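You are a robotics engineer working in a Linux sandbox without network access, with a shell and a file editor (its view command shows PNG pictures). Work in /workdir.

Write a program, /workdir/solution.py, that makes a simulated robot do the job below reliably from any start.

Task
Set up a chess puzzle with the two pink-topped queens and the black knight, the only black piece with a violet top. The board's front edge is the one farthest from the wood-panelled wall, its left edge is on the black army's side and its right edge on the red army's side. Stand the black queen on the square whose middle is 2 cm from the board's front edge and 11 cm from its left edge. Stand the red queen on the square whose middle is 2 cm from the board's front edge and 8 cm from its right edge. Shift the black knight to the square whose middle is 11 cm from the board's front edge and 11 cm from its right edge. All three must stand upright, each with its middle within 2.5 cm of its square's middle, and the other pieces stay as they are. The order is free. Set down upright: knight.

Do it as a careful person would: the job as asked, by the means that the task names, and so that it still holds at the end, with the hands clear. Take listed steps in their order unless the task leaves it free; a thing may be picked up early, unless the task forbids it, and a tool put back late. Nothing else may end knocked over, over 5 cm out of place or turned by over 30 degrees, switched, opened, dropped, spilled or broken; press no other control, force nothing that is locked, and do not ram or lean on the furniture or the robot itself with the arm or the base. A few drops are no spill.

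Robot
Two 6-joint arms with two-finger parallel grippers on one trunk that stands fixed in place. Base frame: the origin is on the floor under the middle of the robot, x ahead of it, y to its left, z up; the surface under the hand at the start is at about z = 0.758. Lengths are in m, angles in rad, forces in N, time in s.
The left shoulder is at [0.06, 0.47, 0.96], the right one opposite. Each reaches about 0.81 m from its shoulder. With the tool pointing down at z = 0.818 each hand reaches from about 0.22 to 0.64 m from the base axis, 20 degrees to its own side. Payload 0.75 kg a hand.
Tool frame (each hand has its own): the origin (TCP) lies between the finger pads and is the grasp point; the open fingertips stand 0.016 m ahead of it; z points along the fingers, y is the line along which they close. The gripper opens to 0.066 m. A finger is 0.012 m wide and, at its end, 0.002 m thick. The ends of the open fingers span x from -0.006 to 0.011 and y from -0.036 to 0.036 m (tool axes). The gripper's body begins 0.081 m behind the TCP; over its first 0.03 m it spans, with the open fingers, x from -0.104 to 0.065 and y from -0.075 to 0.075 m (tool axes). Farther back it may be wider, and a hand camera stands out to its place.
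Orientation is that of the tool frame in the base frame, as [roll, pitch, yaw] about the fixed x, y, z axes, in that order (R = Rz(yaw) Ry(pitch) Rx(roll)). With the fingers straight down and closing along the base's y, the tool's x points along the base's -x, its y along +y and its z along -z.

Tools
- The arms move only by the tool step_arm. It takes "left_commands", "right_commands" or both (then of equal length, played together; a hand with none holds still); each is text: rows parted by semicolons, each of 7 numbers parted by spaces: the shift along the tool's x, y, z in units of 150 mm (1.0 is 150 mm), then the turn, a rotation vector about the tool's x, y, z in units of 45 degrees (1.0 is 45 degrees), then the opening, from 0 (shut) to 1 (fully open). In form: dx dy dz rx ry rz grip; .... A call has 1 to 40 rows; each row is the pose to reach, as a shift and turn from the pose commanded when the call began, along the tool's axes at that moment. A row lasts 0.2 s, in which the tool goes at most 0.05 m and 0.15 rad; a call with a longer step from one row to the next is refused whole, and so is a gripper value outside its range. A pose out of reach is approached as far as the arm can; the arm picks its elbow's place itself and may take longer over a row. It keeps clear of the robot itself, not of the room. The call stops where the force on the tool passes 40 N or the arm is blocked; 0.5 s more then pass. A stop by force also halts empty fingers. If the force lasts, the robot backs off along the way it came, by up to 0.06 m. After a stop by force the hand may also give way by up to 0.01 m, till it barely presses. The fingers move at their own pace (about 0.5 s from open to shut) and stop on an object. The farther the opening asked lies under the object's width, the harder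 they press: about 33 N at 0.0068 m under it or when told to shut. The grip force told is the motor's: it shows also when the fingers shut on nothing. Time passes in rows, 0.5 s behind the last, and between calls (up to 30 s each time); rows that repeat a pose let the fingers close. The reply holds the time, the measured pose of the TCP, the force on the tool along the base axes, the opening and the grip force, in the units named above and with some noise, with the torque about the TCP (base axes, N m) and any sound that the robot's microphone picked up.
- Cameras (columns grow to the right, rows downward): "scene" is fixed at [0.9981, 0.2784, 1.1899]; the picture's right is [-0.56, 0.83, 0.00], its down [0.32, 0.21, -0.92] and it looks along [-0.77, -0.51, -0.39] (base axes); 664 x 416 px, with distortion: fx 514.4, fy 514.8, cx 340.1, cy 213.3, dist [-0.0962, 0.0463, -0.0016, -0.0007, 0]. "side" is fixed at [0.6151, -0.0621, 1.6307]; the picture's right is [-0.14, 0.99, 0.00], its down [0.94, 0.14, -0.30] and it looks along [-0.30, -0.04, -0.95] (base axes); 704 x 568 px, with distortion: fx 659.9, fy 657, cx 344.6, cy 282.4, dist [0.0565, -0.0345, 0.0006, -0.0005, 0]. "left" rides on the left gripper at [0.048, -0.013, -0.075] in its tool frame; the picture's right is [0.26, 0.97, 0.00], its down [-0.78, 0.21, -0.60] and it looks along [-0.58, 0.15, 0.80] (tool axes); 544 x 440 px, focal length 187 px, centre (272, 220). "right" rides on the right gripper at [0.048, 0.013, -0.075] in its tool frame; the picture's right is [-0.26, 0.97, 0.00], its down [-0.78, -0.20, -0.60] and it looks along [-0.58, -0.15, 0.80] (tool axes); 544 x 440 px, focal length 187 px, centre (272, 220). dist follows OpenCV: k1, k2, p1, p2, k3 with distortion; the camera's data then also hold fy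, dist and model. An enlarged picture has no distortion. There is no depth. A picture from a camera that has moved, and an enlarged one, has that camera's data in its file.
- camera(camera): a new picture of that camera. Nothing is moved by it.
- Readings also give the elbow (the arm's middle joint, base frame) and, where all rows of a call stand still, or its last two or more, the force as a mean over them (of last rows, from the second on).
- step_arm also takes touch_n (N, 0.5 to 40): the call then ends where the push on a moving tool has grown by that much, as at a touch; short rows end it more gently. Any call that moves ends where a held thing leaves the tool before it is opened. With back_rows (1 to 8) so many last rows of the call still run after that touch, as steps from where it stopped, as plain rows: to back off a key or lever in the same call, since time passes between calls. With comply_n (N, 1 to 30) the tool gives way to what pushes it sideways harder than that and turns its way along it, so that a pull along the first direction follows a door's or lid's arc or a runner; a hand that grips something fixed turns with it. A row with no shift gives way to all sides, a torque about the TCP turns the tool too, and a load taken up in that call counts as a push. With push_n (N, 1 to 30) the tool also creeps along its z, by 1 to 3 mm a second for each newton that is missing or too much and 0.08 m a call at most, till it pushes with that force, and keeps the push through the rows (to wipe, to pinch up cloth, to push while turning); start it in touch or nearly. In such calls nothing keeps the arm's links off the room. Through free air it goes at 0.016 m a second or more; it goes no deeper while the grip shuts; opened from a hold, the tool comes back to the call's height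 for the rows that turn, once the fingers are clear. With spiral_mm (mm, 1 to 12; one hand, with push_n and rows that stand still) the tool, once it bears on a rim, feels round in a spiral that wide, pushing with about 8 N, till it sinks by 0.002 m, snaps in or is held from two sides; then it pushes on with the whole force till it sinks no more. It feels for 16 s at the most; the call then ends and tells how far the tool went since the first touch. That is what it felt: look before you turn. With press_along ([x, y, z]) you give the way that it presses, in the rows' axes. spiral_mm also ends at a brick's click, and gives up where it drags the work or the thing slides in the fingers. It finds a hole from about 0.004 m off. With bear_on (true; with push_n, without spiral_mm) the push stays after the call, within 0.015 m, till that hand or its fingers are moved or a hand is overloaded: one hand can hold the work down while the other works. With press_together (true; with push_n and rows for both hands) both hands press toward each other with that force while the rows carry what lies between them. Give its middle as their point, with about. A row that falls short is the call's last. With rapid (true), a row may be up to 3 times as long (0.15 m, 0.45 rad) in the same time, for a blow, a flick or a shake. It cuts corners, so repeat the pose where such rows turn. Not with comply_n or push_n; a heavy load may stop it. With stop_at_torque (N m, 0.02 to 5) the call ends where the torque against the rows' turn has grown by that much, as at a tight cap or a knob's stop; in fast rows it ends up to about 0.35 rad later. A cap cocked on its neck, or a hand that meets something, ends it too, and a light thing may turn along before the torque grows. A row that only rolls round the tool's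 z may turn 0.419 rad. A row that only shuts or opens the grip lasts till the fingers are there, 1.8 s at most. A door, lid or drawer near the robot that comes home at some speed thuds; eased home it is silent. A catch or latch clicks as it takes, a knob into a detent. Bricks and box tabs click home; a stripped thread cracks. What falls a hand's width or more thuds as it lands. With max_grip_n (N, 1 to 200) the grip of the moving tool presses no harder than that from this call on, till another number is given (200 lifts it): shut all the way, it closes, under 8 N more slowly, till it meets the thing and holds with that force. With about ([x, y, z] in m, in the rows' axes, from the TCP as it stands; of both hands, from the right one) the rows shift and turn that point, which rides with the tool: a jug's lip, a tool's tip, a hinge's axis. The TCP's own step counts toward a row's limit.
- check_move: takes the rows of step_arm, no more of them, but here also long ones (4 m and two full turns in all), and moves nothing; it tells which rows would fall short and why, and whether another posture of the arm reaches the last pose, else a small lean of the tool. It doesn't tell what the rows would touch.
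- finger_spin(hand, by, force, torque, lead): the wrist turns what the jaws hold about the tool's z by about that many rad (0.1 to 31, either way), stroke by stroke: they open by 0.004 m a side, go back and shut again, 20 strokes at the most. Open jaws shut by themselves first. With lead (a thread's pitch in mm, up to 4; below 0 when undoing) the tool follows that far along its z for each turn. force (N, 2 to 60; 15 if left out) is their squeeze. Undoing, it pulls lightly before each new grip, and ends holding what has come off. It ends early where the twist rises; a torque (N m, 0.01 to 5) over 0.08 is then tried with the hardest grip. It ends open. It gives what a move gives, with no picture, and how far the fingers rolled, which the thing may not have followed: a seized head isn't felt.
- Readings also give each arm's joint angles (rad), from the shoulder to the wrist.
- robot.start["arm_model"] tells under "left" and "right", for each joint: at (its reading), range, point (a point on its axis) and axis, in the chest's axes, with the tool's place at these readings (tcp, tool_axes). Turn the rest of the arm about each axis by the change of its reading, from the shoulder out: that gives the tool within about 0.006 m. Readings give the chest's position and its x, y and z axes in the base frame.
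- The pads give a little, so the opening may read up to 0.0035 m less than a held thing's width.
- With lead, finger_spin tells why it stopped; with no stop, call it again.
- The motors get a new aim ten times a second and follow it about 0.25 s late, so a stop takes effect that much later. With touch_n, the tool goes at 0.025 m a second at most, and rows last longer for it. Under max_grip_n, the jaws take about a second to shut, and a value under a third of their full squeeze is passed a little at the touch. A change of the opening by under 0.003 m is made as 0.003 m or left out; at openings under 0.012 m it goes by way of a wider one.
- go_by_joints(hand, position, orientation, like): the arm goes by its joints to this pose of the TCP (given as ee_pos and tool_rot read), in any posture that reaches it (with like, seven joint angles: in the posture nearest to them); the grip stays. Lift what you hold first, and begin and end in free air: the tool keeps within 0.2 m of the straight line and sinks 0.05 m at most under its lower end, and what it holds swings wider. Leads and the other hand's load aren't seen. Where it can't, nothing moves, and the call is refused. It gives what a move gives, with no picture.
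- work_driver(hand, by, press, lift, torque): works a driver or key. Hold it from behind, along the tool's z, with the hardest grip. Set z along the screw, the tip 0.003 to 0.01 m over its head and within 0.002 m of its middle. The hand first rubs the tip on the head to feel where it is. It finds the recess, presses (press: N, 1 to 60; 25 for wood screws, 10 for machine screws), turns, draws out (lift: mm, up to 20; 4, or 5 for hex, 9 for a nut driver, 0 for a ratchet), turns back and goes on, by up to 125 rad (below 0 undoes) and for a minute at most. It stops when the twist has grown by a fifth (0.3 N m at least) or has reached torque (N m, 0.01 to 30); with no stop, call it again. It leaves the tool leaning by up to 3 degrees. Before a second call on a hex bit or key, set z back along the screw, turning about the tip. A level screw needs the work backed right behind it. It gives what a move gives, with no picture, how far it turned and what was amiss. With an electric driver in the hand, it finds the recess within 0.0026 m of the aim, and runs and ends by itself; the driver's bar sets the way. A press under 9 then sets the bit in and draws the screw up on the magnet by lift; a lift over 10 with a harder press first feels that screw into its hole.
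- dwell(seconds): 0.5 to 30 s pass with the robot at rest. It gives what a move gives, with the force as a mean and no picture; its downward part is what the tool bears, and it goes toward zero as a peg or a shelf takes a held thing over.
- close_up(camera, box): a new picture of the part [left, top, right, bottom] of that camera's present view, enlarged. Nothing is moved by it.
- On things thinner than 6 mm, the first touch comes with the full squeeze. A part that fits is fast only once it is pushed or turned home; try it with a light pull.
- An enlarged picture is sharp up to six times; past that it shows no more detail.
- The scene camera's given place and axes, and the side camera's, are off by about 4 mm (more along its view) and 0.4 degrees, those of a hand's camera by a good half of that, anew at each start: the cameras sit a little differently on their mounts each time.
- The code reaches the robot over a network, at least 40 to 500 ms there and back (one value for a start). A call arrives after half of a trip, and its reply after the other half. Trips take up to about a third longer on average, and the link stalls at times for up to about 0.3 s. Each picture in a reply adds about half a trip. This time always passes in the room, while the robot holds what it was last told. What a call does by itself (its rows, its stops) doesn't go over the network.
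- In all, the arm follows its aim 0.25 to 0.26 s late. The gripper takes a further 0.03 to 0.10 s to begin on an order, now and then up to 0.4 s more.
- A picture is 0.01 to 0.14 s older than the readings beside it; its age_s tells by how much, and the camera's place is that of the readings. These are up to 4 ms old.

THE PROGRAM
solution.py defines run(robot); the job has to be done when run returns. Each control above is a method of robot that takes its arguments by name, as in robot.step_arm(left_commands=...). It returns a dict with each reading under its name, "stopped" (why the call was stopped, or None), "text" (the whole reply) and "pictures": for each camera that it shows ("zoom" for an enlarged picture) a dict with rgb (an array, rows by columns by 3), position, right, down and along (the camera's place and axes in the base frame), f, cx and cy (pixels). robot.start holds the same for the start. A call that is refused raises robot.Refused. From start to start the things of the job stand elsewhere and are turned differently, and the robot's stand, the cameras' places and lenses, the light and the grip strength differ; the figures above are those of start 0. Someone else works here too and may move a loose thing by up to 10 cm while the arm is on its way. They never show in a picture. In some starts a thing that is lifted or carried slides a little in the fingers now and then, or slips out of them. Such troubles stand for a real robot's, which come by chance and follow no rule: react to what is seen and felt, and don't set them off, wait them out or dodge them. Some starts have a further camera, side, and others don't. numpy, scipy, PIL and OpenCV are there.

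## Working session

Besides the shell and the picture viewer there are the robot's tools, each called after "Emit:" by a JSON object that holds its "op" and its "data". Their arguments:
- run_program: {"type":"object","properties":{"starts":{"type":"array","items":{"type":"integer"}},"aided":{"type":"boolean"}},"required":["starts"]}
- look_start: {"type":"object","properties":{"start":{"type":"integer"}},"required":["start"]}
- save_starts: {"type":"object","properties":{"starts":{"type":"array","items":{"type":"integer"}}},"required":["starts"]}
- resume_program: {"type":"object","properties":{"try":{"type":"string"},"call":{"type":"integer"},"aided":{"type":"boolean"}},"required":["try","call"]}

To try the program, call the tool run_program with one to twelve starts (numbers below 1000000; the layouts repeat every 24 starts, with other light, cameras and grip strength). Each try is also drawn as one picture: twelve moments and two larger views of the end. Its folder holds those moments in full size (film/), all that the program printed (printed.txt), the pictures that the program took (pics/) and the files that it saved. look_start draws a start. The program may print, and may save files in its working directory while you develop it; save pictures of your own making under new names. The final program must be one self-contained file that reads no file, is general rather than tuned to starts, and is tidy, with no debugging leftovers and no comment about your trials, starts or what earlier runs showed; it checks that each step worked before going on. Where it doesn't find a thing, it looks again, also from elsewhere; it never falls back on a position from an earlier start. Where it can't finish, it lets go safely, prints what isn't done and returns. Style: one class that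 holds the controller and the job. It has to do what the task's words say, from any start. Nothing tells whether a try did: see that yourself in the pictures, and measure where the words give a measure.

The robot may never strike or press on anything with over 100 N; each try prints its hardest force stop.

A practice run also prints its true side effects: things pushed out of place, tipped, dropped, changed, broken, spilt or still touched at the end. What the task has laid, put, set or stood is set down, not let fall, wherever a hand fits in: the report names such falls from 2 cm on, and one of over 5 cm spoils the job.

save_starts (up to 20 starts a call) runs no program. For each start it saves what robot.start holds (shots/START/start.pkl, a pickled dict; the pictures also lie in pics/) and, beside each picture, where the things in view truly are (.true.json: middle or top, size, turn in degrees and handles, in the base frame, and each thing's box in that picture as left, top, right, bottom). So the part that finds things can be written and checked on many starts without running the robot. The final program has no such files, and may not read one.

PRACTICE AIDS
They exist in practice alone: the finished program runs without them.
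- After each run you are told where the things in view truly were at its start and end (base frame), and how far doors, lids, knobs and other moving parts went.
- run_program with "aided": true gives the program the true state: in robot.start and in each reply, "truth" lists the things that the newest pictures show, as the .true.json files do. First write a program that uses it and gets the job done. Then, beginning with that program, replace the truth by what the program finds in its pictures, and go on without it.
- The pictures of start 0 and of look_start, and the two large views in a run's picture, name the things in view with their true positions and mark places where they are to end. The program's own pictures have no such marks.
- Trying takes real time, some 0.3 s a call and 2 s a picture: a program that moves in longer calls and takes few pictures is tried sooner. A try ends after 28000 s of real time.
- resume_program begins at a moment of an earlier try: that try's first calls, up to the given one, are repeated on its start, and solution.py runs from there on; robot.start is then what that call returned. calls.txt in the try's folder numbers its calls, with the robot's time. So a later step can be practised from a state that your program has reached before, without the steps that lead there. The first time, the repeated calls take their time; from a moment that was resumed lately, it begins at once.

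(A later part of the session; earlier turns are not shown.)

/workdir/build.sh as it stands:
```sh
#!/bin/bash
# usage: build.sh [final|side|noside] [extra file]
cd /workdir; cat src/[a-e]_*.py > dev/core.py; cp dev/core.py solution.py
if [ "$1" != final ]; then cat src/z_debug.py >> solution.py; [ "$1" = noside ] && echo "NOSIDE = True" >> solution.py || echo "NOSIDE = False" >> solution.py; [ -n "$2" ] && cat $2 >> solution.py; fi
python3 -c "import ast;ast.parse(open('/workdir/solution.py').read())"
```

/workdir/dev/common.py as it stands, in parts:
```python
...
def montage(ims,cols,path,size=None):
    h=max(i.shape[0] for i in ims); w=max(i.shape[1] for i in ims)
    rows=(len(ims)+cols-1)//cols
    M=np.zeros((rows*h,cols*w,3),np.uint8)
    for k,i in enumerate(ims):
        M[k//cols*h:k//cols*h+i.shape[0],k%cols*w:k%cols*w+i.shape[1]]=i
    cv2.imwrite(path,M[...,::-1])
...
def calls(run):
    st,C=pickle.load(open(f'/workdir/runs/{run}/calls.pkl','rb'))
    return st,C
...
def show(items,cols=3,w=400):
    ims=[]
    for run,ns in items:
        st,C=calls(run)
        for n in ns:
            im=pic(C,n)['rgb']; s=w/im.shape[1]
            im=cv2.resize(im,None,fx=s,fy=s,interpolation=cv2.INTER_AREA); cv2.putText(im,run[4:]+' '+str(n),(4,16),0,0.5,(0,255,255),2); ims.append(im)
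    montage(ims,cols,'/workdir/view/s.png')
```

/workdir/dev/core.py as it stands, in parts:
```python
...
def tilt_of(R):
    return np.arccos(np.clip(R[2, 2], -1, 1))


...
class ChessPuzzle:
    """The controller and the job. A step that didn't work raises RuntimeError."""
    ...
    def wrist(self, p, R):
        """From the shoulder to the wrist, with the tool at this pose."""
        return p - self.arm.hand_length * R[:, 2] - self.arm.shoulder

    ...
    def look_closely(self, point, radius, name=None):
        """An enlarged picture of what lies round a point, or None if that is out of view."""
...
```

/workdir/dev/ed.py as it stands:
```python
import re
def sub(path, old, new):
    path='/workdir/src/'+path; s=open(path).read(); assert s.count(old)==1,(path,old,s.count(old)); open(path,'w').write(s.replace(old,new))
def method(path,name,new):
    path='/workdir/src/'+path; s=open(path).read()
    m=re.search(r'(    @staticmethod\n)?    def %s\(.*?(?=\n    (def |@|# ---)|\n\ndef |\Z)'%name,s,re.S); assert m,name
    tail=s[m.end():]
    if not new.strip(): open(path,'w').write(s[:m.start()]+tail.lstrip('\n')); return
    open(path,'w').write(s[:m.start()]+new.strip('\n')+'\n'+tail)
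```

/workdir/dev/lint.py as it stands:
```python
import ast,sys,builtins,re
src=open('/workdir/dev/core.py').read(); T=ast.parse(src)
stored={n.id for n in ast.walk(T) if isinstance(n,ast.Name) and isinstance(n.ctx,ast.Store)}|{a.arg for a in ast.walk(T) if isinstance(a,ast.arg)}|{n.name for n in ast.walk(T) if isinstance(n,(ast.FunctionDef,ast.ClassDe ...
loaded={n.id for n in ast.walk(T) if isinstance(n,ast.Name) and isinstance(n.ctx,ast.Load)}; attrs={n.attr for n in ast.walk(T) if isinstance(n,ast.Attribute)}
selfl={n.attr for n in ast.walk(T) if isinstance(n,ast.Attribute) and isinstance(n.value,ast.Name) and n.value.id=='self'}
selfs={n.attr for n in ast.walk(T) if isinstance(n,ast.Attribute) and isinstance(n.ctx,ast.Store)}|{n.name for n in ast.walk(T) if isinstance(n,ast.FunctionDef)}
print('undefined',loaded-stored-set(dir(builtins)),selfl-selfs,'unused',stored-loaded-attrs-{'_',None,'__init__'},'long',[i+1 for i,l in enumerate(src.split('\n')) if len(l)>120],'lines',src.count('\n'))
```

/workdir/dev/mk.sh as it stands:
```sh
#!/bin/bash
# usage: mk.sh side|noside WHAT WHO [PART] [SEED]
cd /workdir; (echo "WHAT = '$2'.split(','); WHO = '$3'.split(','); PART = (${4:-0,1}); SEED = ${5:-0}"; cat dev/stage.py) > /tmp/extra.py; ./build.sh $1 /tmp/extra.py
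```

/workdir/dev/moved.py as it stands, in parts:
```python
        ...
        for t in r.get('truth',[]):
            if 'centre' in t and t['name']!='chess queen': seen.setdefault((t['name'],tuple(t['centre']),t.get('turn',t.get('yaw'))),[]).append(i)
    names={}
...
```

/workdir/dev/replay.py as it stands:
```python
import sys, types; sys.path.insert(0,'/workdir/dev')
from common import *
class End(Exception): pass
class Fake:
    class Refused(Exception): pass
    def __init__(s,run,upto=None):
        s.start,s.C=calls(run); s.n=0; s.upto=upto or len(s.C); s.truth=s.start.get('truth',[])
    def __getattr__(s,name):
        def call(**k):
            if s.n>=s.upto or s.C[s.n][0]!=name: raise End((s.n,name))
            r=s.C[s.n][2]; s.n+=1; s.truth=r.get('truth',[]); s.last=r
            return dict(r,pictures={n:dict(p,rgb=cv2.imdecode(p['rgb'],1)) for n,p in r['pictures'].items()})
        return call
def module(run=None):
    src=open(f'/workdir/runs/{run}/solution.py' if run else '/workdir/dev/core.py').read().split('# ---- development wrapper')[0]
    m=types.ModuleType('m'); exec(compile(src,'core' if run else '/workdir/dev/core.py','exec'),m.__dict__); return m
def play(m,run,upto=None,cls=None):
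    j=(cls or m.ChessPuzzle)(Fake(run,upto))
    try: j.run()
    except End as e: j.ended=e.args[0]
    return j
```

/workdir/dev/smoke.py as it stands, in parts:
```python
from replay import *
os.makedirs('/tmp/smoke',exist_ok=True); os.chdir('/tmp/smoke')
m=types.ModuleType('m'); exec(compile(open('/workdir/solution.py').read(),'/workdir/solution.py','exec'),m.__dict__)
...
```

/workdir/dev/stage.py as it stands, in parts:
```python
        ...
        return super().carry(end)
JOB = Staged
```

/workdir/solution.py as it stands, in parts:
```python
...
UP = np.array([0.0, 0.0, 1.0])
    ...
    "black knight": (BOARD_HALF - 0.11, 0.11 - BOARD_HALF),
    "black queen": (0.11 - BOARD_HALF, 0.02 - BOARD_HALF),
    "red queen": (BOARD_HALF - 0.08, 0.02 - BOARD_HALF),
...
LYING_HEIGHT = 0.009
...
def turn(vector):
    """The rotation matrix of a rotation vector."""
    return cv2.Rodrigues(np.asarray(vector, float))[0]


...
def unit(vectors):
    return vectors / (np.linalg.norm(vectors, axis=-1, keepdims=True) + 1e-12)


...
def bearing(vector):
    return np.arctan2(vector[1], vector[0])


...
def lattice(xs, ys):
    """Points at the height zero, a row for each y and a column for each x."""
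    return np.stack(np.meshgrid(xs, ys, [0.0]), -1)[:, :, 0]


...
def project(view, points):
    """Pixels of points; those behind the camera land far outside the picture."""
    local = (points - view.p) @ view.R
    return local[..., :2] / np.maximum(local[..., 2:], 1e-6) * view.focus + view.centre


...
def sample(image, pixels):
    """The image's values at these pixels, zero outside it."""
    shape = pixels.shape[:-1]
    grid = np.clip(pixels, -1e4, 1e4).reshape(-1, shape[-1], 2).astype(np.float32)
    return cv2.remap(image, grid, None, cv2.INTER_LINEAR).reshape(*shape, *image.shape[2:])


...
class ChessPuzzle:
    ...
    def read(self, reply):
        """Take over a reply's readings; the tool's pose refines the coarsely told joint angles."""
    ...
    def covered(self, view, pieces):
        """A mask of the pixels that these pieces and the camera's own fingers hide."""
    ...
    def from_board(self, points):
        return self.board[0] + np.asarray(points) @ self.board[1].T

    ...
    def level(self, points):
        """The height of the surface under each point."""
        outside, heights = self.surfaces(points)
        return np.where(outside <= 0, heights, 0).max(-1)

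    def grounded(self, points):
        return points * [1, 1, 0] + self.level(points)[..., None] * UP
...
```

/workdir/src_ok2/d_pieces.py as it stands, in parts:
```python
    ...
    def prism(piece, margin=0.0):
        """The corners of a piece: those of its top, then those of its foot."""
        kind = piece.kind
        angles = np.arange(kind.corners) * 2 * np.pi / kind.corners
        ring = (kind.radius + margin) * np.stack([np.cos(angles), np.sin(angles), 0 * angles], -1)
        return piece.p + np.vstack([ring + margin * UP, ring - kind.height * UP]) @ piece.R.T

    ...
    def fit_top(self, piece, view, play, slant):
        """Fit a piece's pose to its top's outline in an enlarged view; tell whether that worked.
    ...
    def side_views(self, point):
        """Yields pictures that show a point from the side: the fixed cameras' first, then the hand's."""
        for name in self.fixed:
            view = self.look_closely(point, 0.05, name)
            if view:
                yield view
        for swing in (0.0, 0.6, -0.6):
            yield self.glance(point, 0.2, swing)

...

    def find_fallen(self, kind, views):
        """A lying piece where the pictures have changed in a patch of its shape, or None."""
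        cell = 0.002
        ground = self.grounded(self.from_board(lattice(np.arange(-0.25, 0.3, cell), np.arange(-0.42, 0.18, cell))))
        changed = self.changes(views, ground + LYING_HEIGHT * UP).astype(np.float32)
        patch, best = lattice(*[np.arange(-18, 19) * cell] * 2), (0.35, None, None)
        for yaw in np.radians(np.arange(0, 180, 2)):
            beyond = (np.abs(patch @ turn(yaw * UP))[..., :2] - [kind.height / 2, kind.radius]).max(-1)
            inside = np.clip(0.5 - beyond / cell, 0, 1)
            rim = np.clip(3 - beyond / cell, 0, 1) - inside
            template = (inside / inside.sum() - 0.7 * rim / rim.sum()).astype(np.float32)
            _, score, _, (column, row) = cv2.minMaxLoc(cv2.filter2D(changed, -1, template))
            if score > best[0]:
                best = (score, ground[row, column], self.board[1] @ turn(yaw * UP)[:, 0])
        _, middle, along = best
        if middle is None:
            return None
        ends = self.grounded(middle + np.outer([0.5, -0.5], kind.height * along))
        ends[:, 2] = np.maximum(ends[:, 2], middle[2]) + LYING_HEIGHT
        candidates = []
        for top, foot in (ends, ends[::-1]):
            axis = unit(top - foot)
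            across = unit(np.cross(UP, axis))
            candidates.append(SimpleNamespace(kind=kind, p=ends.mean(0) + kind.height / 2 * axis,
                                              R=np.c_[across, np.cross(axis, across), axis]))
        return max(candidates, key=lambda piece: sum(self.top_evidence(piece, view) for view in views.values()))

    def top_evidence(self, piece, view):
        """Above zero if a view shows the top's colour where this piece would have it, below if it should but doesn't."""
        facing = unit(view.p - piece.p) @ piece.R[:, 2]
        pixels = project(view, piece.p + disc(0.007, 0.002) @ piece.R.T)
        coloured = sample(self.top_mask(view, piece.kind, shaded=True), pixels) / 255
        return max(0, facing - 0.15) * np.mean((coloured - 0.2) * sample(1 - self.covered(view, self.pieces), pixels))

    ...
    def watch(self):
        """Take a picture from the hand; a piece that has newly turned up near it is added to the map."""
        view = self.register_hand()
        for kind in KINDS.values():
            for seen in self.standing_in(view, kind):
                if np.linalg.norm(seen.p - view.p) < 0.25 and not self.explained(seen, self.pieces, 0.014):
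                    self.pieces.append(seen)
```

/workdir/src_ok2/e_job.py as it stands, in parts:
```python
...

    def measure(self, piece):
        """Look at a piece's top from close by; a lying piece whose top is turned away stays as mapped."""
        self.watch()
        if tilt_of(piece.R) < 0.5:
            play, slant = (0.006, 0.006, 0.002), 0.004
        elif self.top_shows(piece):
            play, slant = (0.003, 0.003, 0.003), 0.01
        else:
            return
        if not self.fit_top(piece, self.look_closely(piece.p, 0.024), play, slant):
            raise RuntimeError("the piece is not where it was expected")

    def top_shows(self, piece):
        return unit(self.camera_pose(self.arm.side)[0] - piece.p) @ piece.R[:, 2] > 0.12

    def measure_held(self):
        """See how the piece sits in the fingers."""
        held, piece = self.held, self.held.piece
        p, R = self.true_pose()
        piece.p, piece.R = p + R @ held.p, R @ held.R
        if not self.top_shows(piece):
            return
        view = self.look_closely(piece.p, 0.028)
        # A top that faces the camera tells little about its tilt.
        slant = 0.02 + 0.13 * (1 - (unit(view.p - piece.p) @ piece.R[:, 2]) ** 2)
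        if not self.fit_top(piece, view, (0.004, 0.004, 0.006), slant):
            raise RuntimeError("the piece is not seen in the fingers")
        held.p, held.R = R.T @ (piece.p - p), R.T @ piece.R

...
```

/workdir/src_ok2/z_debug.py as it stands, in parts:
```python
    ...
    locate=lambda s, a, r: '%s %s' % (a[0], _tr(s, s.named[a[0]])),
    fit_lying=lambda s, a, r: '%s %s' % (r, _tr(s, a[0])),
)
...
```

```bash
cd /workdir/dev && cat > /tmp/e.py <<'E'
import sys; sys.path.insert(0,'/workdir/dev')
from ed import *
method('d_pieces.py','find_fallen','''
    def lying(self, kind, middle, yaw):
        """A piece that lies on a side with its top toward the yaw; an end may rest on higher ground."""
        ends = self.grounded(middle + np.outer([0.5, -0.5], kind.height * turn(yaw * UP)[:, 0]))
        ends[:, 2] = np.maximum(ends[:, 2], self.level(middle)) + LYING_HEIGHT
        axis = unit(ends[0] - ends[1])
        across = unit(np.cross(UP, axis))
        return SimpleNamespace(kind=kind, p=ends.mean(0) + kind.height / 2 * axis,
                               R=np.c_[np.cross(across, axis), across, axis] @ turn(np.pi / kind.corners * UP))

    def silhouette(self, piece, view):
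        """Points on the visible part of a piece's outline in a view, and their outward normals."""
        corners = self.prism(piece)
        ring = corners[cv2.convexHull(project(view, corners).astype(np.float32), returnPoints=False)[:, 0]]
        ring = np.vstack([ring, ring[:1]])
        marks = np.r_[0, np.cumsum(np.linalg.norm(np.diff(project(view, ring), axis=0), axis=1))]
        points = np.array([np.interp(np.arange(40) / 40 * marks[-1], marks, axis) for axis in ring.T]).T
        normals = unit(np.cross(np.roll(points, -1, 0) - np.roll(points, 1, 0), points - view.p))
        hidden = self.covered(view, [other for other in self.pieces if other is not piece])
        seen = sample(1 - hidden, project(view, points)) > 0
        return points[seen], normals[seen]

    def fit_lying(self, piece, views):
        """Shift and turn a lying piece till it stands out darkest along its outline; tell how well it does, up to 1."""
        middle = self.middle(piece)
        outlines = [(view, np.log(view.rgb[..., 1] + 8), *self.silhouette(piece, view)) for view in views]
        outlines = [outline for outline in outlines if len(outline[2])]
        best = np.zeros(3)
        for spread in (0.005, 0.002, 0.001, 0.0005):
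            changes = best + self.random.normal(size=(400, 3)) * spread * [1, 1, 30]
            changes[0] = best
            rotations = Rotation.from_rotvec(-changes[:, 2:] * UP).as_matrix()
            score = np.zeros(len(changes))
            for view, image, points, normals in outlines:
                inner, outer = (sample(image, project(view, middle + changes[:, None] * [1, 1, 0]
                                                      + (points + side * normals - middle) @ rotations))
                                for side in np.array([-1, 1]) * (0.0006 + spread / 2))
                score += np.clip(2 * (outer - inner), -0.5, 1).sum(1)
            best = changes[score.argmax()]
        rotation = turn(best[2] * UP)
        piece.p, piece.R = middle + best * [1, 1, 0] + rotation @ (piece.p - middle), rotation @ piece.R
        return score.max() / (10 + sum(len(outline[2]) for outline in outlines))

    def find_fallen(self, kind, views):
        """A lying piece where the pictures have changed in a patch of its shape, or None."""
        cell = 0.002
        ground = self.grounded(self.from_board(lattice(np.arange(-0.25, 0.3, cell), np.arange(-0.42, 0.18, cell))))
        changed = self.changes(views, ground + LYING_HEIGHT * UP).astype(np.float32)
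        patch, best = lattice(*[np.arange(-18, 19) * cell] * 2), (0.7, None)
        for yaw in np.radians(np.arange(0, 180, 15)):
            beyond = (np.abs(patch @ turn(yaw * UP))[..., :2] - [kind.height / 2, kind.radius]).max(-1)
            inside = np.clip(0.5 - beyond / cell, 0, 1)
            rim = np.clip(3 - beyond / cell, 0, 1) - inside
            template = (inside / inside.sum() - 0.7 * rim / rim.sum()).astype(np.float32)
            _, score, _, (column, row) = cv2.minMaxLoc(cv2.filter2D(changed, -1, template))
            piece = self.lying(kind, ground[row, column], yaw + bearing(self.board[1][:, 0]))
            s0 = score
            score += self.fit_lying(piece, views.values())
            if score > best[0]:
                best = (score, piece); self.dbg = (s0, score - s0)
        if not best[1]:
            return None
        both_ways = [self.lying(kind, self.middle(best[1]), bearing(side * best[1].R[:, 2])) for side in (1, -1)]
        return max(both_ways, key=lambda piece: sum(self.top_evidence(piece, view) for view in views.values()))
''')
E
python3 /tmp/e.py; cd ..; ./build.sh side; cat > dev/t7.py <<'E'
from replay import *
import time, copy
new=module()
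for run in sys.argv[1:]:
    m=module(run); src=open(f'/workdir/runs/{run}/solution.py').read()
    os.makedirs('/tmp/smoke',exist_ok=True); os.chdir('/tmp/smoke')
    m._log=lambda *a: None; m.print=lambda *a: None
    exec(src[src.index("WHAT = "):], m.__dict__)
    seen=[]
    class J(m.Staged):
        def survey(s):
            super().survey()
        def name_pieces(s):
            super().name_pieces()
            if not hasattr(s,'off'):
                k=s.middle(s.named['black queen']); s.off=min((k-t['centre'] for t in s.robot.start['truth'] if t['name']=='chess queen'),key=np.linalg.norm)
        def find_fallen(s,kind,views):
            r=super().find_fallen(kind,views)
            T=[t for c in s.robot.C[s.robot.n-24:s.robot.n] for t in c[2].get('truth',[]) if t['name']=='chess '+kind.name and t['tilt']>20]
            key=T and tuple(T[-1]['centre'])
            if key in seen: return r
            seen.append(key)
            j=copy.copy(s); j.__class__=new.ChessPuzzle; j.random=np.random.default_rng(1); t=time.time()
            q=j.find_fallen(kind,views)
            e=lambda p: p and T and ((s.middle(p)-s.off-T[-1]['centre'])*1000).round(1)
            print(run,s.robot.n,kind.name,T and T[-1]['centre'],T and T[-1]['tilt'],'old',e(r),'new',e(q),q and (q.R[:,2]*100).round(),np.round(getattr(j,'dbg',0),2),'%.1fs'%(time.time()-t))
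            if q:
                ims=[]
                for v in views.values():
                    c=new.project(v,j.middle(q)); im=v.rgb.astype(np.uint8)
                    sc=60/(0.03*v.focus[0]/np.linalg.norm(q.p-v.p)); M=np.array([[sc,0,80-sc*c[0]],[0,sc,80-sc*c[1]]])
                    im=cv2.warpAffine(im,M,(160,160))
                    for p in new.project(v,j.silhouette(q,v)[0]): cv2.circle(im,tuple(((p-c)*sc+80).round().astype(int).tolist()),1,(0,255,255),-1)
                    cv2.circle(im,tuple(np.clip((new.project(v,q.p)-c)*sc+80,-999,999).round().astype(int).tolist()),2,(255,255,0),-1)
                    if len(j.silhouette(q,v)[0])>10: ims.append(im)
                ALL.extend((ims+[ims[0]*0]*9)[:9])
            return r
    ALL=globals().get('ALL',[])
    f=Fake(run); 
    if 'NOSIDE = True' in src: f.start['pictures'].pop('side',None)
    j=J(f)
    try: j.run()
    except End as e: print('end',e)
if ALL: montage(ALL,9,'/workdir/view/s.png')
E
cd dev; python3 t7.py 015_start8 015_start9
```

```text
015_start8 79 knight [0.593, -0.199, 0.787] 90 old [-4.2 -6.1  0. ] new [-0.2  1.4  0. ] [  0. 100.   0.] [0.57 0.73] 1.2s
015_start8 120 knight [0.612, -0.178, 0.787] 90 old None new [-0.2  0.8  0. ] [-13.  99.   0.] [0.24 0.71] 1.1s
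015_start9 77 knight [0.613, -0.212, 0.788] 90 old [ 0.1  0.8 -1. ] new [-1.   1.1 -1. ] [-17. -99.   0.] [0.59 0.69] 1.4s
015_start9 329 knight [0.46, -0.036, 0.75] 90 old [-0.7  1.9 -1. ] new [ 0.2  1.5 -1. ] [-99.  11.   0.] [0.55 0.83] 1.5s
015_start9 375 knight [0.461, -0.035, 0.75] 90 old [-0.3  2.3 -1. ] new [ 0.7  1.4 -1. ] [-98.  20.   0.] [0.55 0.83] 1.3s
015_start9 419 knight [0.459, -0.035, 0.75] 90 old [-1.1  2.3 -1. ] new [ 0.5  0.7 -1. ] [-98.  21.   0.] [0.54 0.82] 1.3s
```

View /workdir/view/s.png

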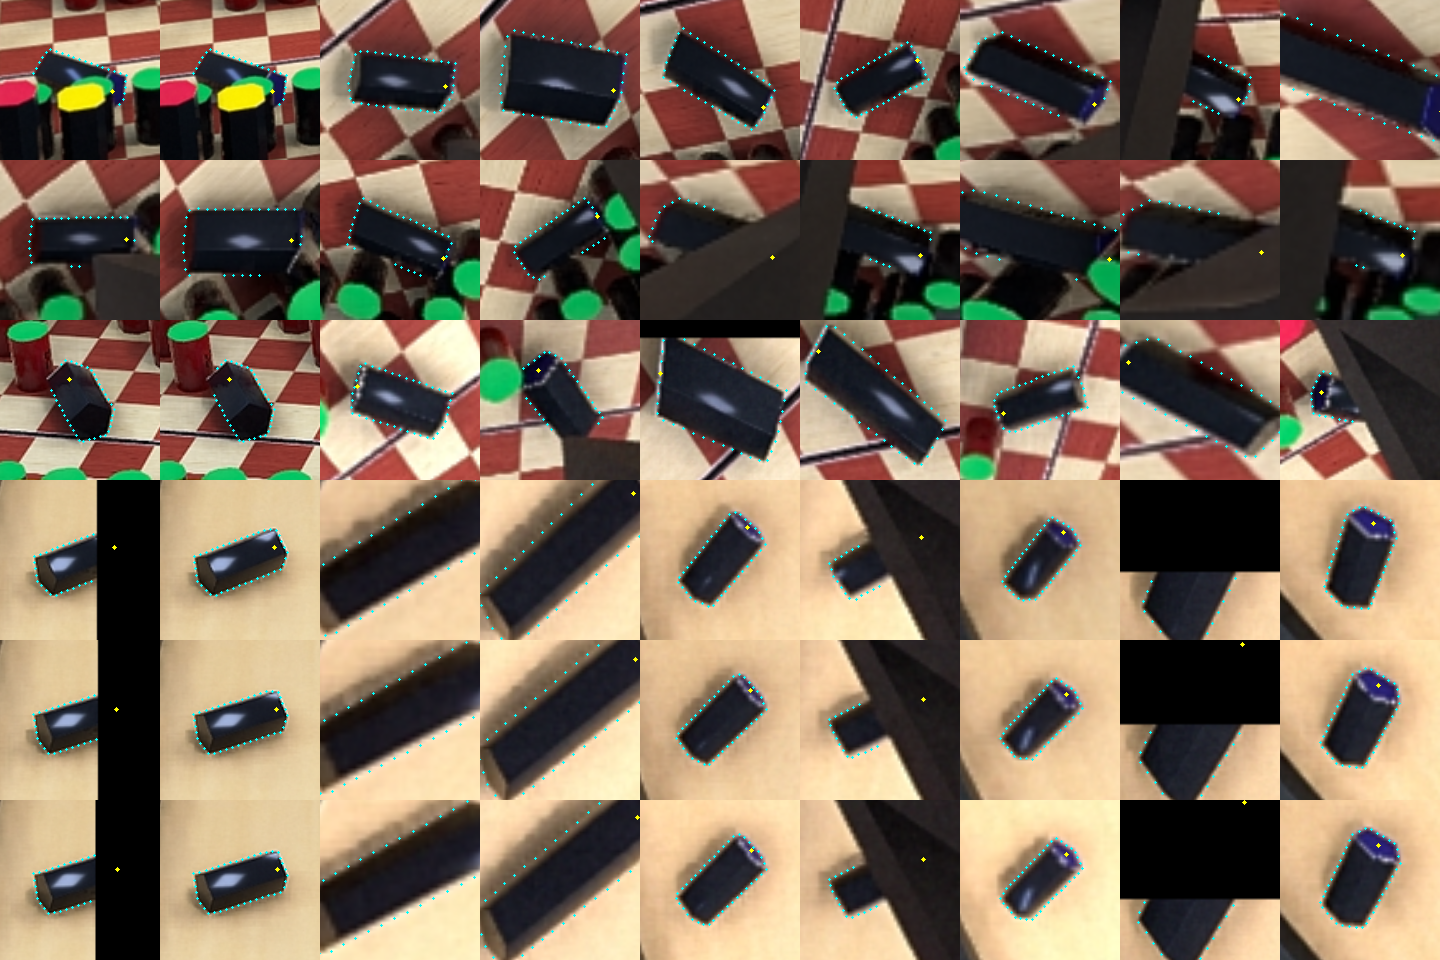

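```bash
cd /workdir/dev && cat > /tmp/e.py <<'E'
import sys; sys.path.insert(0,'/workdir/dev')
from ed import *
sub('d_pieces.py',"""            s0 = score
""","")
sub('d_pieces.py',"; self.dbg = (s0, score - s0)","")
sub('d_pieces.py',"""                    self.pieces.append(seen)
""","""                    self.pieces.append(seen)
        return view
""")
method('e_job.py','measure','''
    def measure(self, piece):
        """Look at a piece from close by: at its top if it stands, at its outline if it lies."""
        view = self.watch()
        if tilt_of(piece.R) < 0.5:
            found = self.fit_top(piece, self.look_closely(piece.p, 0.024), (0.006, 0.006, 0.002), 0.004)
        else:
            found = self.fit_lying(piece, [view]) > 0.25
        if not found:
            raise RuntimeError("the piece is not where it was expected")
''')
method('e_job.py','top_shows','')
sub('e_job.py',"""        if not self.top_shows(piece):
            return
        view = self.look_closely(piece.p, 0.028)
        # A top that faces the camera tells little about its tilt.
        slant = 0.02 + 0.13 * (1 - (unit(view.p - piece.p) @ piece.R[:, 2]) ** 2)
        if not self.fit_top(piece, view, (0.004, 0.004, 0.006), slant):
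""","""        facing = unit(self.arm.mount[0] - held.p) @ held.R[:, 2]
        if facing < 0.12:
            return
        # A top that faces the camera tells little about its tilt.
        slant = 0.02 + 0.13 * (1 - facing ** 2)
        if not self.fit_top(piece, self.look_closely(piece.p, 0.028), (0.004, 0.004, 0.006), slant):
""")
sub('e_job.py','"""See how the piece sits in the fingers."""','"""See how the piece sits in the fingers, unless its top is turned away from the camera."""')
sub('z_debug.py',"fit_lying=lambda s, a, r: '%s %s'","fit_lying=lambda s, a, r: '%.2f %s'")
E
python3 /tmp/e.py; cd ..; sed -i 's/^JOB = Staged/JOB = Staged\nROUNDS = 6/' dev/stage.py; dev/mk.sh noside tip "black queen,red queen" 0,1 1; python3 dev/lint.py
cat > dev/rec.sh <<'E'
#!/bin/bash
for r in "$@"; do echo == $r $(grep -A2 " survey " $r/log.txt | tail -1 | grep -o "err.*"); sed -n '/STAGED/,$p' $r/log.txt | grep -E "RAISED|STOP|SOUND|find_fallen| plan | advance |Error|set_opening" | grep -v "set_opening  gap [35]" | cut -c1-150 | head -${N:-24}; done
E
chmod +x dev/rec.sh
```

```text
undefined set() set() unused set() long [847, 1102, 1218, 1252, 1349] lines 1469
```

Emit:
{"op": "run_program", "data": {"starts": [10,11,12,13], "aided": true}}

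```text
start 10: the program ran to its end; ended at 735 s after 364 calls; force stops 0; side effects: red queen tipped; picture: runs/016_start10/film.png
truly, at the start (base frame, m): chess knight middle [0.639, -0.147, 0.798], turned -123.0 degrees; chess square e5 top [0.615, -0.213, 0.778], turned -135.0 degrees; chess queen middle [0.476, 0.045, 0.763], turned -118.0 degrees; chess square h4 top [0.577, -0.13, 0.778], turned -135.0 degrees; chess queen middle [0.368, -0.081, 0.763], turned 166.0 degrees; chess square h6 top [0.536, -0.174, 0.778], turned -135.0 degrees; chess rook middle [0.497, -0.217, 0.795], turned -136.0 degrees; chess knight middle [0.516, -0.237, 0.798], turned -105.0 degrees; chess pawn middle [0.519, -0.194, 0.793], turned -143.0 degrees; chess bishop middle [0.535, -0.253, 0.798], turned -49.0 degrees; chess pawn middle [0.535, -0.212, 0.793], turned 175.0 degrees; chess king middle [0.554, -0.273, 0.803], turned -93.0 degrees; chess pawn middle [0.556, -0.231, 0.793], turned -80.0 degrees; chess bishop middle [0.595, -0.314, 0.798], turned -77.0 degrees; chess board middle [0.593, -0.257, 0.769], turned -135.0 degrees; chess pawn middle [0.618, -0.253, 0.793], turned -141.0 degrees
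truly, at the end (base frame, m): chess knight middle [0.617, -0.213, 0.798], turned -92.0 degrees; chess square e5 top [0.615, -0.213, 0.778], turned -135.0 degrees; chess queen middle [0.575, -0.13, 0.801], turned -144.0 degrees; chess square h4 top [0.577, -0.13, 0.778], turned -135.0 degrees; chess queen middle [0.377, -0.081, 0.749], turned -83.0 degrees; chess square h6 top [0.536, -0.174, 0.778], turned -135.0 degrees; chess rook middle [0.497, -0.217, 0.795], turned -136.0 degrees; chess knight middle [0.516, -0.237, 0.798], turned -105.0 degrees; chess pawn middle [0.519, -0.194, 0.793], turned -143.0 degrees; chess bishop middle [0.535, -0.253, 0.798], turned -49.0 degrees; chess pawn middle [0.535, -0.212, 0.793], turned 175.0 degrees; chess king middle [0.554, -0.273, 0.803], turned -93.0 degrees; chess pawn middle [0.556, -0.231, 0.793], turned -80.0 degrees
truly, parts that move: chess board half turns from 0 (shut) to 180 (open) degrees: 0 at the start, 0 to 0 on the way, -0 at the end
STAGE tip red queen
  at [  95. -281.   14.] 1 34
With the red queen: the piece slipped out of the fingers. Looking again.
With the red queen: the piece is not seen in the fingers. Looking again.
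With the red queen: the piece is not seen in the fingers. Looking again.
With the red queen: the piece is not seen in the fingers. Looking again.
With the red queen: the piece is not seen in the fingers. Looking again.
With the red queen: the piece is not seen in the fingers. Looking again.
Not done: the red queen is not seen standing on its square.

start 11: the program ran to its end; ended at 698 s after 354 calls; force stops 0; side effects: black queen tipped; picture: runs/016_start11/film.png
truly, at the start (base frame, m): chess knight middle [0.603, -0.182, 0.798], turned -123.0 degrees; chess square e5 top [0.58, -0.249, 0.778], turned -135.0 degrees; chess queen middle [0.48, 0.006, 0.763], turned -116.0 degrees; chess square h4 top [0.541, -0.166, 0.778], turned -135.0 degrees; chess queen middle [0.361, -0.106, 0.763], turned -44.0 degrees; chess square h6 top [0.501, -0.209, 0.778], turned -135.0 degrees; chess king middle [0.519, -0.308, 0.803], turned -93.0 degrees; chess bishop middle [0.56, -0.349, 0.798], turned -77.0 degrees; chess bishop middle [0.5, -0.288, 0.798], turned -49.0 degrees; chess knight middle [0.48, -0.272, 0.798], turned -105.0 degrees; chess knight middle [0.582, -0.369, 0.798], turned -77.0 degrees; chess rook middle [0.461, -0.252, 0.795], turned -136.0 degrees; chess rook middle [0.599, -0.387, 0.795], turned -49.0 degrees; chess pawn middle [0.58, -0.327, 0.793], turned -65.0 degrees; chess pawn middle [0.52, -0.267, 0.793], turned -80.0 degrees; chess pawn middle [0.5, -0.247, 0.793], turned 175.0 degrees
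truly, at the end (base frame, m): chess knight middle [0.582, -0.25, 0.798], turned -85.0 degrees; chess square e5 top [0.58, -0.249, 0.778], turned -135.0 degrees; chess queen middle [0.486, -0.001, 0.749], turned 92.0 degrees; chess square h4 top [0.541, -0.166, 0.778], turned -135.0 degrees; chess queen middle [0.504, -0.207, 0.801], turned -68.0 degrees; chess square h6 top [0.501, -0.209, 0.778], turned -135.0 degrees; chess rook middle [0.461, -0.252, 0.795], turned -136.0 degrees; chess knight middle [0.48, -0.272, 0.798], turned -105.0 degrees; chess pawn middle [0.483, -0.23, 0.793], turned -143.0 degrees; chess bishop middle [0.5, -0.288, 0.798], turned -49.0 degrees; chess pawn middle [0.5, -0.247, 0.793], turned 175.0 degrees; chess king middle [0.519, -0.308, 0.803], turned -93.0 degrees; chess pawn middle [0.52, -0.267, 0.793], turned -80.0 degrees; chess bishop middle [0.56, -0.349, 0.798], turned -77.0 degrees; chess board middle [0.558, -0.293, 0.769], turned -135.0 degrees; chess pawn middle [0.583, -0.288, 0.793], turned -141.0 degrees
truly, parts that move: chess board half turns from 0 (shut) to 180 (open) degrees: 0 at the start, 0 to 0 on the way, -0 at the end
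STAGE tip black queen
  at [ -72. -221.   31.] 9 32
With the black queen: the piece slipped out of the fingers. Looking again.
With the black queen: the piece is not seen in the fingers. Looking again.
With the black queen: the piece is not seen in the fingers. Looking again.
With the black queen: the piece is not seen in the fingers. Looking again.
With the black queen: the piece is not seen in the fingers. Looking again.
Not done: the black queen is not seen standing on its square.

start 12: the program ran to its end; ended at 130 s after 83 calls; force stops 3, the hardest at 40 N; side effects: black queen tipped; picture: runs/016_start12/film.png
truly, at the start (base frame, m): chess knight middle [0.622, -0.156, 0.798], turned 79.0 degrees; chess square e5 top [0.615, -0.213, 0.778], turned -135.0 degrees; chess queen middle [0.516, 0.034, 0.763], turned 54.0 degrees; chess square h4 top [0.577, -0.13, 0.778], turned -135.0 degrees; chess queen middle [0.387, -0.107, 0.763], turned -179.0 degrees; chess square h6 top [0.536, -0.174, 0.778], turned -135.0 degrees; chess king middle [0.554, -0.273, 0.803], turned -93.0 degrees; chess bishop middle [0.535, -0.253, 0.798], turned -49.0 degrees; chess knight middle [0.516, -0.237, 0.798], turned -105.0 degrees; chess bishop middle [0.595, -0.314, 0.798], turned -77.0 degrees; chess rook middle [0.497, -0.217, 0.795], turned -136.0 degrees; chess knight middle [0.618, -0.334, 0.798], turned -77.0 degrees; chess pawn middle [0.556, -0.231, 0.793], turned -80.0 degrees; chess rook middle [0.635, -0.352, 0.795], turned -49.0 degrees; chess pawn middle [0.535, -0.212, 0.793], turned 175.0 degrees; chess pawn middle [0.616, -0.291, 0.793], turned -65.0 degrees
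truly, at the end (base frame, m): chess knight middle [0.614, -0.214, 0.798], turned 114.0 degrees; chess square e5 top [0.615, -0.213, 0.778], turned -135.0 degrees; chess queen middle [0.526, -0.094, 0.767], turned -54.0 degrees; chess square h4 top [0.577, -0.13, 0.778], turned -135.0 degrees; chess queen middle [0.387, -0.107, 0.763], turned -179.0 degrees; chess square h6 top [0.536, -0.174, 0.778], turned -135.0 degrees; chess rook middle [0.497, -0.217, 0.795], turned -136.0 degrees; chess knight middle [0.516, -0.237, 0.798], turned -105.0 degrees; chess pawn middle [0.519, -0.194, 0.793], turned -143.0 degrees; chess bishop middle [0.535, -0.253, 0.798], turned -49.0 degrees; chess pawn middle [0.535, -0.212, 0.793], turned 175.0 degrees; chess king middle [0.554, -0.273, 0.803], turned -93.0 degrees; chess pawn middle [0.556, -0.231, 0.793], turned -80.0 degrees; chess bishop middle [0.595, -0.314, 0.798], turned -77.0 degrees
truly, parts that move: chess board half turns from 0 (shut) to 180 (open) degrees: 0 at the start, 0 to 0 on the way, -0 at the end
STAGE tip black queen
  at [ -53. -193.   28.] 13 30
With the black queen: the piece is not seen in the fingers. Looking again.
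Giving up: the arm did not get where it was sent.
Not done: the black queen is not seen standing on its square.
Not done: the red queen is not seen standing on its square.

start 13: the program ran to its end; ended at 704 s after 374 calls; force stops 2, the hardest at 40 N; side effects: black queen tipped; picture: runs/016_start13/film.png
truly, at the start (base frame, m): chess knight middle [0.639, -0.147, 0.798], turned -123.0 degrees; chess square e5 top [0.615, -0.213, 0.778], turned -135.0 degrees; chess queen middle [0.479, 0.031, 0.763], turned 116.0 degrees; chess square h4 top [0.577, -0.13, 0.778], turned -135.0 degrees; chess queen middle [0.433, -0.033, 0.763], turned 67.0 degrees; chess square h6 top [0.536, -0.174, 0.778], turned -135.0 degrees; chess knight middle [0.516, -0.237, 0.798], turned -105.0 degrees; chess rook middle [0.497, -0.217, 0.795], turned -136.0 degrees; chess bishop middle [0.535, -0.253, 0.798], turned -49.0 degrees; chess king middle [0.554, -0.273, 0.803], turned -93.0 degrees; chess pawn middle [0.535, -0.212, 0.793], turned 175.0 degrees; chess pawn middle [0.519, -0.194, 0.793], turned -143.0 degrees; chess pawn middle [0.556, -0.231, 0.793], turned -80.0 degrees; chess bishop middle [0.595, -0.314, 0.798], turned -77.0 degrees; chess knight middle [0.618, -0.334, 0.798], turned -77.0 degrees; chess pawn middle [0.616, -0.291, 0.793], turned -65.0 degrees
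truly, at the end (base frame, m): chess knight middle [0.614, -0.214, 0.798], turned -91.0 degrees; chess square e5 top [0.615, -0.213, 0.778], turned -135.0 degrees; chess queen middle [0.52, 0.008, 0.749], turned -79.0 degrees; chess square h4 top [0.577, -0.13, 0.778], turned -135.0 degrees; chess queen middle [0.539, -0.17, 0.801], turned 54.0 degrees; chess square h6 top [0.536, -0.174, 0.778], turned -135.0 degrees; chess rook middle [0.497, -0.217, 0.795], turned -136.0 degrees; chess knight middle [0.516, -0.237, 0.798], turned -105.0 degrees; chess bishop middle [0.535, -0.253, 0.798], turned -49.0 degrees; chess pawn middle [0.519, -0.194, 0.793], turned -143.0 degrees; chess pawn middle [0.535, -0.212, 0.793], turned 175.0 degrees; chess king middle [0.554, -0.273, 0.803], turned -93.0 degrees; chess pawn middle [0.556, -0.231, 0.793], turned -80.0 degrees; chess bishop middle [0.595, -0.314, 0.798], turned -77.0 degrees
truly, parts that move: chess board half turns from 0 (shut) to 180 (open) degrees: 0 at the start, 0 to 0 on the way, -0 at the end
STAGE tip black queen
  at [ -40. -220.   29.] 12 33
With the black queen: the piece slipped out of the fingers. Looking again.
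With the black queen: no grip fits the black queen. Looking again.
With the black queen: the fingers did not close on the piece. Looking again.
With the black queen: the arm did not get where it was sent. Looking again.
With the black queen: the piece is not seen in the fingers. Looking again.
Not done: the black queen is not seen standing on its square.
```

```bash
cd /workdir && N=7 dev/rec.sh runs/016_start10 runs/016_start11;  N=18 dev/rec.sh runs/016_start13; sed -n '/STAGED/,$p' runs/016_start12/log.txt | cut -c1-220 | head -30; grep -B4 STAGED runs/016_start12/log.txt | cut -c1-200;  grep -B14 -m1 "measure_held RAISED" runs/016_start10/log.txt | grep -vE "watch|register" | cut -c1-200
```

```text
== runs/016_start10 err [ 1.6 -6.2 -1.9] true tilt 0
105 set_opening RAISED the piece slipped out of the fingers
105 advance RAISED the piece slipped out of the fingers
135 find_fallen  mid [388.7 -97.7 747.1] tilt 90.0 | err [ 2.7 -4.7 -1.9] true tilt 90 axis [-97.1 -23.8   0. ] 
135 plan  take [381.8 -99.4 756.8] hd 14 lean 47 str 398 put [392.8 -94.8 768.2] hd -240 lean -43 str 569 cost 1.8 gap 36 
137 plan  take [380.1 -99.6 756.8] hd 14 lean 47 str 396 put [392.8 -94.8 768.2] hd -240 lean -43 str 569 cost 1.8 gap 36 
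145 set_opening  gap 19.8 
148 measure_held RAISED the piece is not seen in the fingers
== runs/016_start11 err [3.1 2.9 3.8] true tilt 0
72 set_opening RAISED the piece slipped out of the fingers
72 advance RAISED the piece slipped out of the fingers
102 find_fallen  mid [476.5  17.1 752.8] tilt 90.0 | err [3.5 4.1 3.8] true tilt 90 axis [-94.1  33.7   0. ] (1.1s)
102 plan  take [475.7  14.9 763.4] hd 70 lean 24 str 557 put [491.2  -5.8 764.4] hd 90 lean 24 str 570 cost 1.1 gap 60 
104 plan  take [476.1  15.7 763.4] hd 70 lean 24 str 558 put [491.2  -5.8 764.4] hd 90 lean 24 str 570 cost 1.1 gap 60 
111 set_opening  gap 45.2 
117 set_opening  gap 62.0 
== runs/016_start13 err [-1.9 -1.5 -2.5] true tilt 0
72 set_opening RAISED the piece slipped out of the fingers
72 advance RAISED the piece slipped out of the fingers
102 find_fallen  mid [499.4 -41.9 746.5] tilt 90.0 | err [-2.6 -0.9 -2.5] true tilt 90 axis [-71.9 -69.5   0. ] (1.3s)
102 plan  None 
103 plan  take [497.8 -40.2 757.2] hd -46 lean 24 str 592 put [521.2  29.7 758.2] hd -96 lean 24 str 592 cost 8.8 gap 60 
119 plan  take [497.8 -40.2 757.2] hd -46 lean 24 str 592 put [521.2  29.7 758.2] hd -96 lean 24 str 593 cost 8.9 gap 60 
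121 plan  None 
121 advance RAISED no grip fits the black queen
152 find_fallen  mid [499.7 -41.6 746.5] tilt 90.0 | err [-2.3 -0.6 -2.5] true tilt 90 axis [-71.5 -69.9   0. ] (1.2s)
152 plan  None 
153 plan  take [498.  -40.  757.2] hd -46 lean 24 str 591 put [521.2  29.7 758.2] hd -96 lean 24 str 592 cost 8.6 gap 60 
155 plan  take [499.2 -40.6 757.2] hd -47 lean 24 str 593 put [521.2  29.7 758.2] hd -96 lean 24 str 592 cost 8.6 gap 60 
161 set_opening  gap 45.1 
   STOP 163 stopped in row 3 (left hand): the force on the tool passed its limit at 40 N (the readings are from after the stop); the commanded pose is
172 set_opening  gap 62.2 
173 advance  black queen (1.2s)
201 find_fallen  mid [521.2  27.6 746.5] tilt 90.0 | err [-1.8 -1.4 -2.5] true tilt 90 axis [-99.6   9.5   0. ] (1.2s)
201 plan  None 
STAGED
   STOP 75 stopped in row 1 (right hand): the force on the tool passed its limit at 40 N (the readings are from after the stop); the commanded pose is now the measured one
76 fit_top  False mid [533.9 -51.8 818.6] tilt 33.9 | err [ 7.9 42.2 51.6] true tilt 90 
76 measure_held RAISED the piece is not seen in the fingers
76 set_opening RAISED the piece is not seen in the fingers
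76 advance RAISED the piece is not seen in the fingers
77 fit_top  False mid [533.9 -51.8 818.6] tilt 33.9 | err [ 7.9 42.2 51.6] true tilt 90 
77 measure_held RAISED the piece is not seen in the fingers
77 route  n 2 z [809.5] 
   STOP 78 stopped in row 8 (right hand): the force on the tool passed its limit at 40 N (the readings are from after the stop); the commanded pose is now the measured one
78 move RAISED the piece slipped out of the fingers
80 move  [534.5 -48.  865.9] hd 51 lean 13 str 595 err [ 2.6  3.3 17. ] gap 0.0 
   STOP 81 stopped in row 5 (right hand): the force on the tool passed its limit at 40 N (the readings are from after the stop); the commanded pose is now the measured one
82 move RAISED the arm did not get where it was sent
82 let_go RAISED the arm did not get where it was sent
83 move  [ 279.6 -265.5 1109.9] hd 43 lean 9 str 445 err [-2.7 -2.6  9. ] gap 0.0 
71 move  [530.1 -46.  813.2] hd 46 lean 29 str 545 err [-1.1 -0.7 -4.7] gap 17.1 
72 move  [529.1 -46.7 818.6] hd 51 lean 11 str 593 err [-0.2  0.9  3.6] gap 17.1 
73 set_opening  gap 30.3 
74 move  [529.2 -45.5 841.4] hd 51 lean 12 str 594 err [-1.  -0.8 -7.4] gap 30.3 
STAGED
139 fit_lying  0.58 mid [386.2 -97.8 747.1] tilt 90.0 | err [ 0.2 -4.8 -1.9] true tilt 90 
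140 move fine [379.3 -99.4 785.8] hd 14 lean 47 str 392 err [-0.6  1.   0.3] gap 36.0 
141 move fine [379.3 -99.4 785.8] hd 14 lean 47 str 392 err [-0.7  0.6  0.1] gap 36.0 
142 move  [379.3 -99.4 764.8] hd 14 lean 47 str 395 err [-0.9  0.1 -1.7] gap 36.0 
143 fit_lying  0.48 mid [382.4 -97.8 747.1] tilt 90.0 | err [-3.6 -4.8 -1.9] true tilt 90 
144 move  [375.2 -98.2 756.8] hd 14 lean 47 str 395 err [-1.   0.  -1.6] gap 36.0 
145 set_opening  gap 19.8 
146 fit_top  True mid [373.9 -95.  749.1] tilt 90.0 | err [-12.1  -5.    0.1] true tilt 90 
146 measure_held  [ 20.5   4.  -12.3] axis [ 68.2   5.4 -72.9] 
147 move  [374.6 -97.7 769.7] hd 14 lean 47 str 393 err [ 0.2  1.3 -1.1] gap 19.8 
148 fit_top  False mid [374.1 -93.7 762. ] tilt 89.9 | err [-12.9  -4.7   0. ] true tilt 90 
148 measure_held RAISED the piece is not seen in the fingers
```

```bash
cd /workdir/dev && python3 -c "
from common import *
show([('016_start10',[137,143,146,148]),('016_start11',[149,153,156,158])],cols=4,w=400)"; awk '$1>=145 && $1<=160' ../runs/016_start11/log.txt | grep -vE "watch|register" | cut -c1-160; cat > t8.py <<'E'
from replay import *
import glob
m=module()
rows=[]
for d in sorted(glob.glob('/workdir/runs/01[0-9]*')):
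    run=os.path.basename(d); st,C=calls(run); j=m.ChessPuzzle(types.SimpleNamespace(start=st))
    mx=0
    for n,(name,k,r) in enumerate(C):
        if name!='step_arm': continue
        side='left' if 'left_commands' in k else 'right'
        j.read(r); j.arm=j.arms[side]
        s=np.linalg.norm(j.wrist(j.arm.p,j.arm.R)); rows.append((s,np.linalg.norm(r[side+'_force']),bool(r['stopped']))); mx=max(mx,s)
    if mx>0.585: print(run,round(mx,4),end='; ')
print(j.arm.length)
R=np.array(rows)
for a,b in zip([0,.5,.55,.57,.58,.585,.59,.594],[.5,.55,.57,.58,.585,.59,.594,.7]):
    k=(R[:,0]>=a)&(R[:,0]<b); print(a,b,k.sum(),k.any() and np.percentile(R[k,1],[50,90,100]).round(1),R[k,2].sum())
E
python3 t8.py
```

```text
145 map_pieces  n 30 k:0.01/9 k:0.56/8 k:0.57/7 q:0.40/5 
145 fit_lying  0.41 mid [492.   -3.1 752.8] tilt 90.0 | err [3.  0.9 3.8] true tilt 90 
145 fit_lying  0.32 mid [492.4  -5.5 752.8] tilt 90.0 | err [ 3.4 -1.5  3.8] true tilt 90 
145 fit_lying  0.21 mid [500.7 -18.8 752.8] tilt 90.0 | err [ 11.7 -14.8   3.8] true tilt 90 
145 fit_lying  0.22 mid [504.1 -17.8 752.8] tilt 90.0 | err [ 15.1 -13.8   3.8] true tilt 90 
145 fit_lying  0.23 mid [491.8  -0.1 752.8] tilt 90.0 | err [2.8 3.9 3.8] true tilt 90 
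145 fit_lying  0.37 mid [495.   -2.9 752.8] tilt 90.0 | err [6.  1.1 3.8] true tilt 90 
145 fit_lying  0.48 mid [492.5  -2.4 752.8] tilt 90.0 | err [3.5 1.6 3.8] true tilt 90 
145 fit_lying  0.53 mid [492.4  -0.6 752.8] tilt 90.0 | err [3.4 3.4 3.8] true tilt 90 
145 fit_lying  0.62 mid [492.4  -0.6 752.8] tilt 90.0 | err [3.4 3.4 3.8] true tilt 90 
145 fit_lying  0.61 mid [492.5  -0.6 752.8] tilt 90.0 | err [3.5 3.4 3.8] true tilt 90 
145 fit_lying  0.61 mid [492.3  -0.5 752.8] tilt 90.0 | err [3.3 3.5 3.8] true tilt 90 
145 fit_lying  0.55 mid [491.4  -3.  752.8] tilt 90.0 | err [2.4 1.  3.8] true tilt 90 
145 find_fallen  mid [492.3  -0.5 752.8] tilt 90.0 | err [3.3 3.5 3.8] true tilt 90 axis [-100.     0.4    0. ] (1.1s)
145 plan  take [485.2  -0.4 762.5] hd -0 lean 47 str 543 put [480.7  -1.2 773.9] hd -192 lean -43 str 569 cost 1.2 gap 36 
146 move  [485.2  -0.4 807.5] hd -0 lean 47 str 539 err [-1.3 -0.4 -0.9] gap 65.9 
147 fit_lying  0.60 mid [493.6  -1.  752.8] tilt 90.0 | err [4.6 3.  3.8] true tilt 90 
147 plan  take [486.5  -0.9 762.5] hd -0 lean 47 str 543 put [480.7  -1.2 773.9] hd -192 lean -43 str 569 cost 1.2 gap 36 
148 move  [486.5  -0.9 796.5] hd -0 lean 47 str 540 err [-1.6 -0.3 -2.1] gap 34.7 
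149 fit_lying  0.58 mid [493.   -0.7 752.8] tilt 90.0 | err [4.  3.3 3.8] true tilt 90 
150 move fine [485.9  -0.7 791.5] hd -0 lean 47 str 541 err [-0.5  0.5  0.8] gap 34.7 
151 move  [485.9  -0.7 770.5] hd -0 lean 47 str 542 err [-0.2 -0.6  0.8] gap 34.7 
152 fit_lying  0.41 mid [493.1  -7.2 752.8] tilt 90.0 | err [ 4.1 -3.2  3.8] true tilt 90 
153 move  [486.9  -0.9 762.5] hd -0 lean 47 str 544 err [-0.5 -0.3 -0.5] gap 34.7 
154 set_opening  gap 19.9 
155 fit_top  False mid [493.1  -7.2 752.8] tilt 90.0 | err [ 4.1 -2.2  2.8] true tilt 90 
155 measure_held RAISED the piece is not seen in the fingers
155 advance RAISED the piece is not seen in the fingers
156 fit_top  False mid [493.1  -7.2 752.8] tilt 90.0 | err [ 4.1 -2.2  2.8] true tilt 90 
156 measure_held RAISED the piece is not seen in the fingers
156 route  n 2 z [778.8] 
157 move  [487.4  -0.7 778.8] hd -0 lean 47 str 542 err [-0.6 -0.8 -2.3] gap 19.9 
158 fit_top  False mid [492.4  -8.1 766.2] tilt 89.8 | err [ 4.4 -3.1  3.2] true tilt 90 
158 measure_held RAISED the piece is not seen in the fingers
159 set_opening  gap 36.7 
160 move  [485.8  -2.  815.8] hd -1 lean 47 str 539 err [-1.  -0.6 -2.7] gap 36.7 
014_start1 0.5904; 014_start2 0.5969; 015_start8 0.5945; 015_start9 0.5937; 016_start12 0.5986; 016_start13 0.5974; 0.6058898457184962
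0 0.5 589 [ 5.9 11.7 18.5] 0.0
0.5 0.55 739 [ 7.6 16.8 25.7] 0.0
0.55 0.57 721 [11.2 22.6 29.8] 0.0
0.57 0.58 801 [11.8 24.5 31.7] 1.0
0.58 0.585 30 [17.  26.1 31.1] 0.0
0.585 0.59 31 [20.7 28.7 35.7] 1.0
0.59 0.594 23 [16.1 28.5 32.1] 1.0
0.594 0.7 11 [22.9 32.1 39.9] 2.0
```

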